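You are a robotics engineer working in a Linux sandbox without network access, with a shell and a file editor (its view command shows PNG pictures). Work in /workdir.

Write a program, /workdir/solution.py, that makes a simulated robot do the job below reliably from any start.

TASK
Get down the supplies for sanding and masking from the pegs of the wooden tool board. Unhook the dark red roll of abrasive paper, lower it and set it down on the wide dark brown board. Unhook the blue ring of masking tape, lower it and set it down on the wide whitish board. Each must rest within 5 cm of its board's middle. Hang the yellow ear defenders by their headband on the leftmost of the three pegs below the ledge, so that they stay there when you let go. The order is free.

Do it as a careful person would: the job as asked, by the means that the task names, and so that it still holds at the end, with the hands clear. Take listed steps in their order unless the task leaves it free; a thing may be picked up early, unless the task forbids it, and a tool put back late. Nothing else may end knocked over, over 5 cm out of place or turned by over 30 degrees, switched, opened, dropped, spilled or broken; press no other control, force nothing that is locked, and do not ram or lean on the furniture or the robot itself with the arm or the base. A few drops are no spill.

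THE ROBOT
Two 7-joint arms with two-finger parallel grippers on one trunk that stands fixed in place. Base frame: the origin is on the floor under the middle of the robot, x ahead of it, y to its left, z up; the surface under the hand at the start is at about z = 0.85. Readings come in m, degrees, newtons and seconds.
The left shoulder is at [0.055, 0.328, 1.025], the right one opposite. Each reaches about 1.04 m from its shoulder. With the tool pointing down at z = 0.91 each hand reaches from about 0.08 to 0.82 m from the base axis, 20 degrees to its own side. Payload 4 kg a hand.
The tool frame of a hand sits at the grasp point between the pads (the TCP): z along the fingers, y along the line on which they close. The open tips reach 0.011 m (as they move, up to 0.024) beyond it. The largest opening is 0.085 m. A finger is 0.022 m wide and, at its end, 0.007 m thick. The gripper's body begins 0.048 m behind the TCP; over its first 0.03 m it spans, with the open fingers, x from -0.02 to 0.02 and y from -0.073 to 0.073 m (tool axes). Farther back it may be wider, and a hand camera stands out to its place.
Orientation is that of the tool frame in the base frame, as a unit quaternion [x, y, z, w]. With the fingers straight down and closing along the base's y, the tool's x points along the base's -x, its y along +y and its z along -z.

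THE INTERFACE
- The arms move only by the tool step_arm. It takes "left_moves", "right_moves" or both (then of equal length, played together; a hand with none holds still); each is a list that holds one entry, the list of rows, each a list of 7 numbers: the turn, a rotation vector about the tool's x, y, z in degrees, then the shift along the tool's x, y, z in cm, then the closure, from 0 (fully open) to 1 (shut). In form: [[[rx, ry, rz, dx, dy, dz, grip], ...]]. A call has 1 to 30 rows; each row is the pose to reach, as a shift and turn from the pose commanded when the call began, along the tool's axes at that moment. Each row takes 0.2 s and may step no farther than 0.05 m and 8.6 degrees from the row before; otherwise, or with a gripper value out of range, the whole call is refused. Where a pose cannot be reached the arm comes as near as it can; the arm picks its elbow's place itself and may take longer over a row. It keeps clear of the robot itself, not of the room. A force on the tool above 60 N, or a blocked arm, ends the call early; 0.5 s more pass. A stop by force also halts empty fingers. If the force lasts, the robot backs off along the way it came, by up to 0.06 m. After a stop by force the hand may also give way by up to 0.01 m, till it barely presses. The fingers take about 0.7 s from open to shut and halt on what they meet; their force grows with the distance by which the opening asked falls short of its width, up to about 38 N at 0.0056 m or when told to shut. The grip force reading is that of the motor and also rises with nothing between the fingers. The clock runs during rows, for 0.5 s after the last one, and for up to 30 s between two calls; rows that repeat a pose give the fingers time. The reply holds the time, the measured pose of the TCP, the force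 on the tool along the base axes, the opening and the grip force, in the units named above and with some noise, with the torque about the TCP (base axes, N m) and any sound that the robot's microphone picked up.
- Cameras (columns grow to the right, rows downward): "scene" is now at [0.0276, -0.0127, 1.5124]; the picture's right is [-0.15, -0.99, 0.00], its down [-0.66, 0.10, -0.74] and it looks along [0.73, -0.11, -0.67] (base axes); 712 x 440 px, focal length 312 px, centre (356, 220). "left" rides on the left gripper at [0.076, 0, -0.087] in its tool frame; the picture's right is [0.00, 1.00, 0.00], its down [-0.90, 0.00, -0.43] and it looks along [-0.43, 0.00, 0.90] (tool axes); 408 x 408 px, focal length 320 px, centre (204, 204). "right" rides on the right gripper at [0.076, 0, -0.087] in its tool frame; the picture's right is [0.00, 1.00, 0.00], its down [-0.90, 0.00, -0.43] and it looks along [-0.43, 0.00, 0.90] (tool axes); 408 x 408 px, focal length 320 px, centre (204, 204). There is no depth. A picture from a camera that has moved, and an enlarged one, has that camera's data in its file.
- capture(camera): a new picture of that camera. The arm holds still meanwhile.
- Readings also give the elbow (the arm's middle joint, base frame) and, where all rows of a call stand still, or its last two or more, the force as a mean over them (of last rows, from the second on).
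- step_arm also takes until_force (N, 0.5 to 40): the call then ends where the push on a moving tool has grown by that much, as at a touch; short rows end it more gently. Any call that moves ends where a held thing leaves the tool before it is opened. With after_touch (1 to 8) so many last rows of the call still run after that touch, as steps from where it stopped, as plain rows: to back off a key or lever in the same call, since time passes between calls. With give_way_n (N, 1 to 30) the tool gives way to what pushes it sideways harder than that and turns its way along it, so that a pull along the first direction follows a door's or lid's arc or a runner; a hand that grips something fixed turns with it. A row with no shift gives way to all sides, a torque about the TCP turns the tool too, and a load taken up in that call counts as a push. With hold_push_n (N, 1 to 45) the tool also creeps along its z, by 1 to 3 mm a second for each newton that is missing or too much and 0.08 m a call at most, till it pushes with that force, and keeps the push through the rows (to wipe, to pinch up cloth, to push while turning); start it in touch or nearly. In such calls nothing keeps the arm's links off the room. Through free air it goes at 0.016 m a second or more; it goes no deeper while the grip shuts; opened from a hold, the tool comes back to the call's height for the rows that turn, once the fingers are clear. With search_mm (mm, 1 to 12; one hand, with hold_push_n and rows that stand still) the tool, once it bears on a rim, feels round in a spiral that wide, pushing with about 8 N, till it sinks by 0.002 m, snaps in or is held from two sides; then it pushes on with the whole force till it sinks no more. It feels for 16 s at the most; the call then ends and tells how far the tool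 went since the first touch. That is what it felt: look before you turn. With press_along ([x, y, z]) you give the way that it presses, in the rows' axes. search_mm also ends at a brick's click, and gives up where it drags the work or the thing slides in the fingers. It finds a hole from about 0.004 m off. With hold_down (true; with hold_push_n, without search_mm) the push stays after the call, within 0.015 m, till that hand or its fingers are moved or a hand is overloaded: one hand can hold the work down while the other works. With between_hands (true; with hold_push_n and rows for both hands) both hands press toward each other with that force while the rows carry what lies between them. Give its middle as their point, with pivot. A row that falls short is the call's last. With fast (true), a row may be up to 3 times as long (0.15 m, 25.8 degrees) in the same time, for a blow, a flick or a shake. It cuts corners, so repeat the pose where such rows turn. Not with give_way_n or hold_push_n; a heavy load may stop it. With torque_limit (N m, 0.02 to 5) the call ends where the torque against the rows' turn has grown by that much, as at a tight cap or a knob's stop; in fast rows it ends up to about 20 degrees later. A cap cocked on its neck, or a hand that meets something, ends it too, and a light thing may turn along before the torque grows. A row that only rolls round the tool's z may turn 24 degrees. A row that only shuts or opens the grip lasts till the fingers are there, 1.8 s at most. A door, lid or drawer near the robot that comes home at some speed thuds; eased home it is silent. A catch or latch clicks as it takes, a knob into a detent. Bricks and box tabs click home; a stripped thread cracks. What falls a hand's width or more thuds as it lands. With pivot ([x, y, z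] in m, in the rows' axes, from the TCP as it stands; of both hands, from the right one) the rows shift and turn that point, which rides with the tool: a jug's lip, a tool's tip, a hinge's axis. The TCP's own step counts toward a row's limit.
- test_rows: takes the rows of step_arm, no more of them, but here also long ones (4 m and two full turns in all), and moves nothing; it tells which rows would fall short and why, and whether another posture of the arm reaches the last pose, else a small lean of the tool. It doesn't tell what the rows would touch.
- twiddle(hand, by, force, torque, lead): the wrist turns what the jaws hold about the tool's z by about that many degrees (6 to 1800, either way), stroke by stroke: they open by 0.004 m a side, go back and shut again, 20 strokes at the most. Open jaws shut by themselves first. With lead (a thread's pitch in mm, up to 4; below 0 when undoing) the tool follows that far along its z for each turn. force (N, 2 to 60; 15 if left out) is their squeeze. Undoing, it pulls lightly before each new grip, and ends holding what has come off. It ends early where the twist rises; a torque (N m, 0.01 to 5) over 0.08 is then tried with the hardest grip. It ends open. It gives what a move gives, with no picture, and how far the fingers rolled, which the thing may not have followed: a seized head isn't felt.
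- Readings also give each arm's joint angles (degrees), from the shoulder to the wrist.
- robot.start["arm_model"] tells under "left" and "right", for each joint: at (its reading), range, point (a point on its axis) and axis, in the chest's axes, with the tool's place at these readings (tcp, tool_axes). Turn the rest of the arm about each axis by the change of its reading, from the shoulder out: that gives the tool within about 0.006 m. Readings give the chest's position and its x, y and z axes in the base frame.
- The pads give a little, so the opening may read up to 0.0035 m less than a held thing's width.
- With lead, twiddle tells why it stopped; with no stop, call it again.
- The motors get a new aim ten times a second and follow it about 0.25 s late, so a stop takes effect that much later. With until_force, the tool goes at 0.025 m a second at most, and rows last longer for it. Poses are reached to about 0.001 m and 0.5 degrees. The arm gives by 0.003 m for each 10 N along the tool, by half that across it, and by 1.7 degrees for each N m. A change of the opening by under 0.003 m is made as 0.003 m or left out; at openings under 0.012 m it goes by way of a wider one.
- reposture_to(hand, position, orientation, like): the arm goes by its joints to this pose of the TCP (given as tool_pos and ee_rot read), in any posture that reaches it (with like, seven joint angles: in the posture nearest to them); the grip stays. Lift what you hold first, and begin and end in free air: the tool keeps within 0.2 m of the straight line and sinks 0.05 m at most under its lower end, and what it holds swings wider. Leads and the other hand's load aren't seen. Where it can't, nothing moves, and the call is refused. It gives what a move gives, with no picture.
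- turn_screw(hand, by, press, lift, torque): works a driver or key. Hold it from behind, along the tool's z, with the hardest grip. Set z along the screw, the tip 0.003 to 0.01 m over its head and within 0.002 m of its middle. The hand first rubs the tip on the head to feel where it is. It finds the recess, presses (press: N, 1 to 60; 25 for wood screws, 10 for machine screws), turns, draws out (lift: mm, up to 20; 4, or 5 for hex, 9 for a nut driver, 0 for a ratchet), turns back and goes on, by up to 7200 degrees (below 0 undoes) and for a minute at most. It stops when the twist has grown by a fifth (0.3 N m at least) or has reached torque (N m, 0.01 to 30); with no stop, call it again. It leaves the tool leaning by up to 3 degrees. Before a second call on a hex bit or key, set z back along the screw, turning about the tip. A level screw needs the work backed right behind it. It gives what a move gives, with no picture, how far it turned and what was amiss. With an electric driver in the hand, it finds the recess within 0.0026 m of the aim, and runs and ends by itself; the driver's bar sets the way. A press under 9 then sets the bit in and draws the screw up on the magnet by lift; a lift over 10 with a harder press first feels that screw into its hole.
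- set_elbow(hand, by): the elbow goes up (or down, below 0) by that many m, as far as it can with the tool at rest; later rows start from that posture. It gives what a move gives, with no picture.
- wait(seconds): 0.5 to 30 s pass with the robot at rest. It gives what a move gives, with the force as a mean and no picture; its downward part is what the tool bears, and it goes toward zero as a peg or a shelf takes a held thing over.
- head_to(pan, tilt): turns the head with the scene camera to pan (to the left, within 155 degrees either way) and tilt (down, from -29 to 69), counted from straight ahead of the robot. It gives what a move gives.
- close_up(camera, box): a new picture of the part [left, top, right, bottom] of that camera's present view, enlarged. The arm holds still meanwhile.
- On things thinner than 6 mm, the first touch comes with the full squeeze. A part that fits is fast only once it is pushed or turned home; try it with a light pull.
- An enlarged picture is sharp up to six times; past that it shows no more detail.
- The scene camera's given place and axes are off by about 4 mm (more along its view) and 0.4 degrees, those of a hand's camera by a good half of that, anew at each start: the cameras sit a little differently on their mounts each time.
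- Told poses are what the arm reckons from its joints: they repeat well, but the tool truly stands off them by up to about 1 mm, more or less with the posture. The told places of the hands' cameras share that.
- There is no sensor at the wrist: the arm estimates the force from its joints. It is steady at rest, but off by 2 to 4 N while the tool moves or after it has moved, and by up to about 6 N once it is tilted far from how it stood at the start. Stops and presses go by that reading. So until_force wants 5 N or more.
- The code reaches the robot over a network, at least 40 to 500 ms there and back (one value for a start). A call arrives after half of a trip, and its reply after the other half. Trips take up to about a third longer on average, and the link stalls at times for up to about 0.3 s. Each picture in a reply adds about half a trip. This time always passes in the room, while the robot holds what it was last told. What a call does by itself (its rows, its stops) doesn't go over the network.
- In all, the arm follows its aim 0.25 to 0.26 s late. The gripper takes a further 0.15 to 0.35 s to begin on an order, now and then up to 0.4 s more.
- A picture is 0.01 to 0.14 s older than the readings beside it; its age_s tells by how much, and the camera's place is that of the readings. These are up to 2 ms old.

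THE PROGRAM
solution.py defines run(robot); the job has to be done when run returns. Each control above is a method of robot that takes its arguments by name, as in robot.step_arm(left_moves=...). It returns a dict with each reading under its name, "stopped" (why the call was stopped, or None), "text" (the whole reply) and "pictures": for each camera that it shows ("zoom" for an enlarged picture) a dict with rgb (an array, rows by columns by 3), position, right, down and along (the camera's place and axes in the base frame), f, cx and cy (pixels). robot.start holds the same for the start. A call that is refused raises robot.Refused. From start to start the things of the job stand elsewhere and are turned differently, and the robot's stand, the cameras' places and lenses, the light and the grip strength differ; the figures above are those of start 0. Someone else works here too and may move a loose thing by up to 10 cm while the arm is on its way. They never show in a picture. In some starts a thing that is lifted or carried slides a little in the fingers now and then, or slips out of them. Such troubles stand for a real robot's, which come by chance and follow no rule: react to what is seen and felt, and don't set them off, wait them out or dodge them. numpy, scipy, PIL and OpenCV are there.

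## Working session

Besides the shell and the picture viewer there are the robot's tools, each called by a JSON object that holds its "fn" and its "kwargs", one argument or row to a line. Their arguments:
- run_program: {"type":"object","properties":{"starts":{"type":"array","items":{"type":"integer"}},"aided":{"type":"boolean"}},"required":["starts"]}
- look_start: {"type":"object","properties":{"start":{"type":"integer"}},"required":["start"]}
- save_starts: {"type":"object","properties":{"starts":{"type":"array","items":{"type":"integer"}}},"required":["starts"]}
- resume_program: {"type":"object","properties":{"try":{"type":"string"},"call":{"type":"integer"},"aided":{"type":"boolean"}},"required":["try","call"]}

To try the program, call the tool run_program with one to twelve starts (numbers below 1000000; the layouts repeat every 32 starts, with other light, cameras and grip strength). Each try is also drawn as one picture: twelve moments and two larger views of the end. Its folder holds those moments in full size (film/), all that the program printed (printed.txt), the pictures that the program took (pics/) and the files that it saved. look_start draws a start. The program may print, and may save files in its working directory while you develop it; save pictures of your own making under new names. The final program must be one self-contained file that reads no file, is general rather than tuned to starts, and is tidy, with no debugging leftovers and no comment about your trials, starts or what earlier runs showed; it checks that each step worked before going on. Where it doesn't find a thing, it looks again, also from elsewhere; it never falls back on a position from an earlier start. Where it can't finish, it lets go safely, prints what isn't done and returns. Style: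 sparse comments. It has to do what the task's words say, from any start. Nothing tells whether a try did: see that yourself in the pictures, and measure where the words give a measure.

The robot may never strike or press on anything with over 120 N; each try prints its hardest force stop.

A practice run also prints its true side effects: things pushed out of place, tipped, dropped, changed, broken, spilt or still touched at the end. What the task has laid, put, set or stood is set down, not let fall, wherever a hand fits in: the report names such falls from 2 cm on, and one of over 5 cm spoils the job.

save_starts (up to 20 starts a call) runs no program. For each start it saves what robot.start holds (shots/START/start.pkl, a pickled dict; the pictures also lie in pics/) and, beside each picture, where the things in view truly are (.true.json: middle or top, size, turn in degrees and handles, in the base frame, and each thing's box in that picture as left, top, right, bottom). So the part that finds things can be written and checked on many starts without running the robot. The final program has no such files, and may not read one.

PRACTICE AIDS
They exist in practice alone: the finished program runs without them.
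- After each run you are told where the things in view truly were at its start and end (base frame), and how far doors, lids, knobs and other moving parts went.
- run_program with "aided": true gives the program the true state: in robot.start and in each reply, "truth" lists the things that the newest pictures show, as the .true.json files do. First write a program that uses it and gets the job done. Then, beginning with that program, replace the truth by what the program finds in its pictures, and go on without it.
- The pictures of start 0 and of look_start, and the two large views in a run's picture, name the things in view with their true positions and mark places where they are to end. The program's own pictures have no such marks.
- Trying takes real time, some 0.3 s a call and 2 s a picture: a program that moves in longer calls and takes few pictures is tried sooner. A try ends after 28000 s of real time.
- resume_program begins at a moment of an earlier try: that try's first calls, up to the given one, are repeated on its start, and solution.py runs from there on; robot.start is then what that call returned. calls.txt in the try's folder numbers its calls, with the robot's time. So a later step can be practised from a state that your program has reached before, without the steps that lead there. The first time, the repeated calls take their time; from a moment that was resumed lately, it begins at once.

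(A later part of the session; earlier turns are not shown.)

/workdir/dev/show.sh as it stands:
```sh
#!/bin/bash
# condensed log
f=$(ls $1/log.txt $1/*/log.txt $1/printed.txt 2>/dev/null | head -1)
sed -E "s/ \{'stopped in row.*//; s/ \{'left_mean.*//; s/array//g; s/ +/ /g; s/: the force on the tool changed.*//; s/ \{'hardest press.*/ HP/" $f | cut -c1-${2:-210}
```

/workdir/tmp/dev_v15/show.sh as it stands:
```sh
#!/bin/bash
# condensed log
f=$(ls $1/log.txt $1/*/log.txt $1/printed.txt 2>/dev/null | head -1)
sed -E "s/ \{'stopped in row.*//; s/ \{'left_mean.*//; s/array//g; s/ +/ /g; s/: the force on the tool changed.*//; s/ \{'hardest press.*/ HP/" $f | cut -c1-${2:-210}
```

View /workdir/runs/017_start45/film.png

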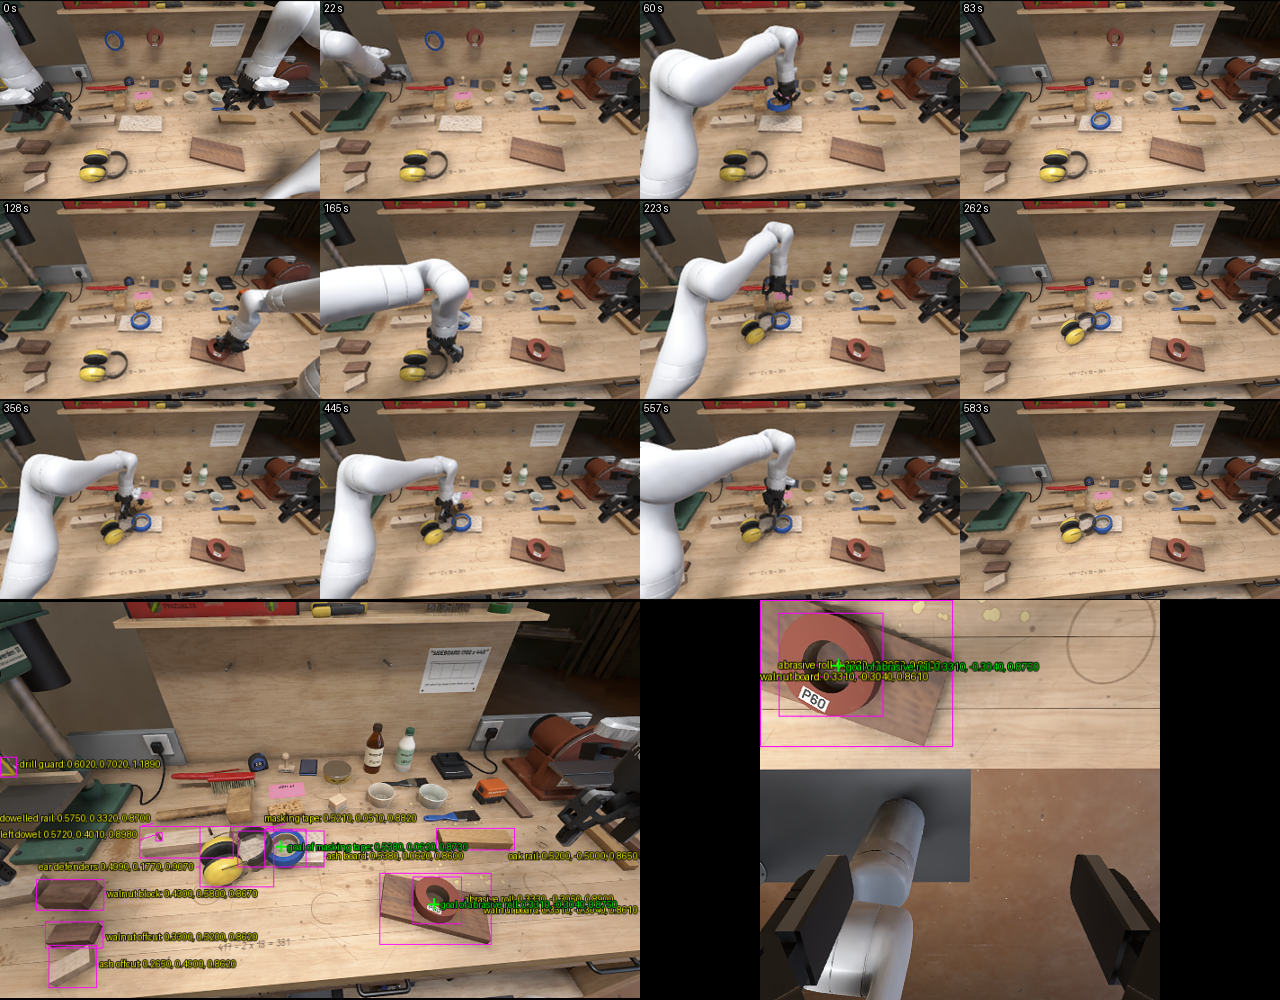

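```bash
cd /workdir; for s in 32 36; do echo "=== $s"; dev/show.sh runs/017_start$s 190 | sed -n '/INJECT/,/^tip/p' | grep -v '^board\|^follow\|^go\|^sweep' | cut -c1-150 | head -75; done
```

```text
=== 32
INJECT drop at [ 0.5241 -0.2248 1.0272]
play right 2 [ 0.5204 -0.2299 1.0276] at [ 0.5209 -0.23 1.0275] F [0.7, 0.6, -1.4] w 0.0 t 65.4 
TROUBLE at t 65.4 masking tape onto the whitish board it slipped out of the fingers
grip right 0.085 0.0851 0.1 [0.7, 0.6, -1.4] None
ring masking tape 0.96 [ 0.5447 -0.2576 0.8869] [-0.0044 0.0106 0.9999]
plan 0.64 right [ 0.866 -0.5 0. ] [ 0. 0. -1.]
grip right 0.03962693304105358 0.0399 0.0 [-0.7, 0.6, -2.7] None
play right 4 [ 0.5032 -0.2287 0.9768] at [ 0.5033 -0.2282 0.9768] F [-0.3, 0.6, -0.9] w 0.0399 t 81.7 
play right 2 [ 0.503 -0.229 0.9372] at [ 0.5027 -0.2294 0.9369] F [-0.3, 0.1, -1.7] w 0.0399 t 83.2 
play right 2 [ 0.5033 -0.2292 0.9338] at [ 0.5039 -0.2297 0.9335] F [-0.1, 0.5, -2.1] w 0.0399 t 84.8 
play right 9 [ 0.5033 -0.2292 0.8978] at [ 0.503 -0.2284 0.8979] F [-0.5, -1.1, -0.1] w 0.0399 t 87.4 
grip right 0 0.0189 30.1 [-0.3, -1.1, -0.2] None
play right 12 [ 0.5 -0.2285 1.0281] at [ 0.4996 -0.2288 1.0281] F [-1.1, -1.1, -2.7] w 0.0189 t 92.5 
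play right 17 [ 0.5159 -0.1371 1.0283] at [ 0.517 -0.1367 1.0288] F [0.0, -0.6, -1.4] w 0.0189 t 96.7 
play right 4 [ 0.5172 -0.1302 0.9687] at [ 0.5167 -0.1307 0.9689] F [-1.8, 0.3, -1.7] w 0.0189 t 98.8 
play right 3 [ 0.5197 -0.1323 0.9238] at [ 0.5205 -0.1321 0.9234] F [0.5, -0.2, -2.1] w 0.0189 t 100.8 
play right 10 [ 0.5197 -0.1323 0.8858] at [ 0.5201 -0.1327 0.8981] F [0.6, -0.9, -1.7] w 0.0189 t 103.3 stopped in row 9 (right hand)
grip right 0.0369 0.0367 0.1 [0.2, -1.2, -1.2] None
play right 8 [ 0.5183 -0.1333 0.9582] at [ 0.5173 -0.1329 0.9595] F [-1.3, 0.5, -1.0] w 0.0367 t 107.5 
play right 5 [ 0.522 -0.18 1.04 ] at [ 0.5223 -0.1799 1.0392] F [-1.1, 1.1, -1.3] w 0.0367 t 109.2 
grip right 0.085 0.0847 0.1 [-1.3, 1.8, -1.1] None
ring masking tape 0.9 [ 0.5229 -0.1791 0.8801] [ 0.0501 -0.0157 0.9986]
ring abrasive roll 0.92 [ 0.917 -0.2496 1.2152] [ 0.9735 0.2178 -0.0693]
plan 0.39 right [ 0.2173 -0.976 -0.0155] [ 0.9735 0.2178 -0.0693]
grip right 0.047050055679356356 0.0469 0.0 [0.6, 1.2, -2.1] None
play right 4 [ 0.8214 -0.2348 1.2157] at [ 0.8225 -0.2343 1.216 ] F [1.8, 0.5, -3.0] w 0.0469 t 127.6 
play right 2 [ 0.8603 -0.2273 1.2127] at [ 0.8594 -0.2277 1.2126] F [0.6, -1.2, 0.2] w 0.0469 t 129.2 
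play right 2 [ 0.8643 -0.2263 1.2128] at [ 0.8647 -0.2259 1.2125] F [0.5, -0.9, 0.1] w 0.0469 t 130.7 
play right 9 [ 0.8994 -0.2187 1.2098] at [ 0.8988 -0.2194 1.2097] F [1.1, 1.0, -1.1] w 0.0469 t 133.2 
grip right 0 0.0259 30.2 [0.9, 0.7, -0.5] None
play right 3 [ 0.8989 -0.2195 1.2189] at [ 0.8993 -0.2194 1.2194] F [-0.3, -0.2, -3.5] w 0.0259 t 136.6 
play right 19 [ 0.8239 -0.2195 1.2259] at [ 0.8239 -0.2192 1.2256] F [0.0, 2.3, -3.4] w 0.0259 t 141.1 
play right 4 [ 0.7589 -0.2195 1.2199] at [ 0.7586 -0.2194 1.2196] F [-0.4, 0.5, -2.2] w 0.0259 t 142.7 
play right 11 [ 0.7218 -0.3531 1.0912] at [ 0.7217 -0.353 1.0917] F [-0.6, 1.1, -2.3] w 0.0259 t 145.9 
INJECT drop at [ 0.7217 -0.353 1.0917]
play right 2 [ 0.6866 -0.3817 1.0626] at [ 0.6867 -0.3821 1.0631] F [-0.4, -0.3, -3.1] w 0.0 t 151.7 
TROUBLE at t 151.7 abrasive roll onto the dark brown board it slipped out of the fingers
grip right 0.085 0.0851 0.1 [-0.6, 1.4, -3.1] None
ring abrasive roll 0.83 [ 0.7748 -0.3555 0.8957] [-0.425 -0.0495 0.9038]
plan 0.38 right [ 0.0211 -0.9988 -0.0448] [ 0.425 0.0495 -0.9038]
grip right 0.047050055679356356 0.0473 0.0 [-0.1, -0.3, -1.3] None
play right 4 [ 0.7403 -0.3232 0.9744] at [ 0.741 -0.3232 0.9739] F [-0.5, 0.4, -2.5] w 0.0473 t 170.4 
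play right 2 [ 0.7548 -0.3207 0.9387] at [ 0.7546 -0.3213 0.9388] F [0.4, -0.2, -1.7] w 0.0473 t 172.0 
play right 2 [ 0.7558 -0.3209 0.9349] at [ 0.7558 -0.3207 0.9354] F [-1.5, 0.3, 0.4] w 0.0473 t 173.7 
play right 10 [ 0.7698 -0.3185 0.9018] at [ 0.7696 -0.3178 0.9011] F [-1.2, -0.4, -0.1] w 0.0473 t 176.5 
grip right 0 0.0259 30.0 [0.5, -0.3, -1.1] None
play right 12 [ 0.6898 -0.3178 1.0313] at [ 0.6892 -0.3179 1.0306] F [-0.2, 0.0, -3.7] w 0.0259 t 181.7 
play right 12 [ 0.4878 -0.4194 1.0325] at [ 0.4876 -0.4184 1.0339] F [-1.1, -0.8, -2.2] w 0.0259 t 184.9 
play right 3 [ 0.4884 -0.4128 0.978 ] at [ 0.4886 -0.4128 0.9773] F [-1.5, -0.3, -3.3] w 0.0259 t 186.8 
play right 3 [ 0.4909 -0.415 0.9329] at [ 0.4913 -0.4146 0.9325] F [1.3, 0.0, -2.0] w 0.0259 t 188.8 
play right 10 [ 0.4909 -0.415 0.8949] at [ 0.491 -0.4154 0.9082] F [1.0, -0.4, -3.0] w 0.0259 t 191.4 stopped in row 9 (right hand)
grip right 0.043899999999999995 0.0444 0.1 [0.7, -0.6, -2.1] None
play right 8 [ 0.4895 -0.4156 0.9685] at [ 0.4896 -0.4147 0.9689] F [0.1, 2.2, -0.9] w 0.0444 t 195.5 
play right 5 [ 0.494 -0.452 1.042] at [ 0.4932 -0.4528 1.0419] F [0.3, -0.7, -0.7] w 0.0444 t 197.4 
grip right 0.085 0.0847 0.0 [-0.1, -0.1, -0.7] None
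ring abrasive roll 0.89 [ 0.4949 -0.4524 0.8918] [0.0108 0.0103 0.9999]
defenders [0.3229 0.158 0.876 ] [ 0.1903 0.9647 -0.1822] [0.0353 0.1788 0.9833] 0.92 [63.9023 66.6499] 194.45442582414367
plan 3.31 left [ 0.4849 -0.8634 0.1396] [-0.0353 -0.1788 -0.9833]
grip left 0.085 0.0851 0.1 [1.8, 1.1, -2.0] None
play left 6 [ 0.8002 -0.0558 1.2078] at [ 0.7997 -0.0557 1.2074] F [0.6, 2.0, -3.9] w 0.0851 t 217.0 
tip [ 0.9252 -0.0038 1.2258] 0.20304078 was [ 0.9202 -0.0008 1.2278]
=== 36
INJECT drop at [ 0.7598 -0.0647 1.1318]
play right 2 [ 0.731 -0.0905 1.0971] at [ 0.7307 -0.0906 1.0977] F [0.0, 0.1, -0.3] w 0.0 t 54.9 
TROUBLE at t 54.9 masking tape onto the whitish board it slipped out of the fingers
grip right 0.085 0.0848 0.1 [-0.2, 0.6, 0.4] None
ring masking tape 0.94 [0.797 0.0242 0.8608] [-0.0148 -0.0003 0.9999]
plan 3.33 right [ 0.5 -0.866 0. ] [ 0.4967 0.2868 -0.8192]
grip right 0.04243743391434325 0.0428 0.0 [0.9, -0.9, -0.5] None
play right 4 [ 0.7654 -0.0387 0.9468] at [ 0.7661 -0.039 0.9472] F [0.6, 1.3, -1.1] w 0.0428 t 74.5 
play right 2 [ 0.7851 -0.0277 0.9141] at [ 0.7845 -0.0278 0.914 ] F [-0.4, 0.3, -0.1] w 0.0428 t 76.0 
play right 2 [ 0.7871 -0.0266 0.9108] at [ 0.7868 -0.026 0.911 ] F [-1.0, 0.9, 0.5] w 0.0428 t 77.5 
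play right 10 [ 0.8049 -0.0163 0.8813] at [ 0.8048 -0.0164 0.8811] F [-0.7, 2.2, 0.6] w 0.0428 t 80.2 
grip right 0 0.0199 39.4 [-0.9, 1.9, 1.0] None
play right 12 [ 0.7248 -0.0167 1.0115] at [ 0.7248 -0.0172 1.0102] F [-0.4, 0.4, -0.9] w 0.0199 t 85.4 
play right 18 [ 0.5402 -0.3159 1.0315] at [ 0.539 -0.3153 1.0313] F [1.8, 0.5, -1.7] w 0.0199 t 89.9 
play right 3 [ 0.531 -0.3281 0.9775] at [ 0.5316 -0.329 0.9771] F [-0.3, -0.3, -0.5] w 0.0199 t 91.8 
play right 3 [ 0.529 -0.3137 0.9335] at [ 0.529 -0.3132 0.934 ] F [0.0, -0.4, -0.1] w 0.0199 t 93.7 
play right 10 [ 0.529 -0.3137 0.8955] at [ 0.5299 -0.3141 0.9039] F [0.8, 0.1, -1.9] w 0.0199 t 96.5 stopped in row 10 (right hand)
grip right 0.0379 0.0381 0.0 [-0.4, -1.1, -0.3] None
play right 8 [ 0.4927 -0.3073 0.9515] at [ 0.4925 -0.3077 0.9511] F [0.6, 0.1, -0.9] w 0.0381 t 100.5 
play right 5 [ 0.4898 -0.268 1.0305] at [ 0.4899 -0.2673 1.03 ] F [-0.8, 1.0, -0.3] w 0.0381 t 102.5 
grip right 0.085 0.0848 0.1 [-1.4, 1.3, -1.0] None
ring masking tape 0.9 [ 0.5444 -0.2674 0.8751] [ 0.0131 -0.0615 0.998 ]
ring abrasive roll 0.92 [ 0.9215 -0.3482 1.2122] [ 0.973 0.2242 -0.0543]
plan 0.75 right [ 0.2238 -0.9745 -0.0125] [ 0.973 0.2242 -0.0543]
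grip right 0.047050055679356356 0.0468 0.1 [-0.6, -1.7, -0.8] None
play right 4 [ 0.8266 -0.3304 1.2132] at [ 0.8267 -0.3301 1.2137] F [-1.4, -1.4, 0.3] w 0.0468 t 121.6 
play right 2 [ 0.8656 -0.3227 1.2109] at [ 0.8651 -0.3221 1.2107] F [1.2, -2.8, 1.1] w 0.0468 t 123.1 
play right 2 [ 0.8702 -0.3222 1.2103] at [ 0.8704 -0.3233 1.2103] F [-1.1, -0.3, 0.0] w 0.0468 t 124.5 
play right 10 [ 0.9053 -0.3146 1.2079] at [ 0.9056 -0.3135 1.2084] F [-1.8, -0.2, -1.8] w 0.0468 t 127.3 
grip right 0 0.0263 39.0 [-1.0, -2.1, 2.5] None
play right 3 [ 0.9054 -0.3143 1.2174] at [ 0.905 -0.314 1.2164] F [-0.8, -1.4, -1.3] w 0.0263 t 130.6 
play right 19 [ 0.8304 -0.3143 1.2244] at [ 0.83 -0.3149 1.2245] F [0.6, -1.9, -1.8] w 0.0263 t 135.2 
play right 4 [ 0.7654 -0.3143 1.2184] at [ 0.7654 -0.314 1.2187] F [0.4, -1.1, -2.0] w 0.0263 t 136.8 
play right 30 [ 0.497 -0.5332 1.0318] at [ 0.4978 -0.5336 1.0321] F [-0.4, 0.3, -3.0] w 0.0263 t 143.6 
INJECT drop at [ 0.4978 -0.5336 1.0321]
play right 2 [ 0.4931 -0.5311 1.0328] at [ 0.4933 -0.5316 1.0329] F [-0.1, 1.0, -1.3] w 0.0 t 148.9 
TROUBLE at t 148.9 abrasive roll onto the dark brown board it slipped out of the fingers
grip right 0.085 0.0851 0.1 [0.6, 0.2, -0.4] None
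ring abrasive roll 0.93 [ 0.465 -0.5417 0.8951] [-0.0038 -0.0037 1. ]
plan 0.46 right [-0.5 -0.866 0. ] [ 0. 0. -1.]
grip right 0.047050055679356356 0.0473 0.0 [-1.4, -1.3, -1.2] None
play right 4 [ 0.4456 -0.5728 0.979 ] at [ 0.4454 -0.5728 0.979 ] F [-0.1, 1.0, 0.5] w 0.0473 t 166.4 
play right 3 [ 0.4447 -0.5734 0.9388] at [ 0.445 -0.5737 0.9392] F [1.0, 0.5, 0.5] w 0.0473 t 168.1 
play right 2 [ 0.4444 -0.5735 0.9338] at [ 0.4451 -0.5735 0.9335] F [0.5, 1.5, 0.8] w 0.0473 t 169.6 
play right 9 [ 0.4444 -0.5735 0.8978] at [ 0.4434 -0.5729 0.8977] F [0.8, -0.2, 0.0] w 0.0473 t 172.2 
grip right 0 0.026 38.5 [0.0, -0.2, -0.3] None
play right 12 [ 0.5 -0.5728 1.0284] at [ 0.5006 -0.5733 1.028 ] F [-2.3, -0.4, -2.4] w 0.026 t 177.2 
play right 13 [ 0.419 -0.5481 1.0336] at [ 0.4191 -0.5481 1.0329] F [-1.2, 0.1, -3.1] w 0.026 t 180.6 
play right 3 [ 0.424 -0.556 0.9746] at [ 0.4239 -0.5559 0.9749] F [-1.4, 0.7, -1.0] w 0.026 t 182.6 
play right 3 [ 0.4291 -0.5576 0.9291] at [ 0.4293 -0.558 0.9296] F [-1.6, 1.4, -1.0] w 0.026 t 184.5 
play right 10 [ 0.4291 -0.5576 0.8911] at [ 0.4294 -0.5576 0.8985] F [0.4, -0.2, 0.0] w 0.026 t 187.3 stopped in row 10 (right hand)
grip right 0.044 0.0445 0.1 [0.5, -0.2, -0.3] None
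play right 8 [ 0.4285 -0.5576 0.9586] at [ 0.4284 -0.5577 0.9583] F [-1.0, 1.2, -1.2] w 0.0445 t 191.6 
play right 5 [ 0.466 -0.548 1.042] at [ 0.4658 -0.5476 1.0421] F [-3.0, -0.2, -1.4] w 0.0445 t 193.3 
grip right 0.085 0.0851 0.0 [-3.1, -0.1, -1.5] None
ring abrasive roll 0.9 [ 0.4662 -0.5477 0.8862] [0.002 0.016 0.9999]
defenders [ 0.2999 -0.1461 0.876 ] [-0.8129 -0.5531 -0.1822] [-0.1507 -0.1025 0.9833] 0.86 [38.8641 44.748 ] 122.47619313821767
plan 3.85 right [-0.9843 0.1077 -0.1396] [ 0.1507 0.1025 -0.9833]
grip right 0.085 0.0851 0.1 [-0.9, 0.7, -1.4] None
play right 6 [ 0.8072 -0.044 1.2058] at [ 0.8074 -0.0439 1.2062] F [1.1, -2.3, 0.4] w 0.0851 t 213.2 
tip [ 0.9292 -0.099 1.2278] 0.16798785 was [ 0.9272 -0.099 1.2258]
```

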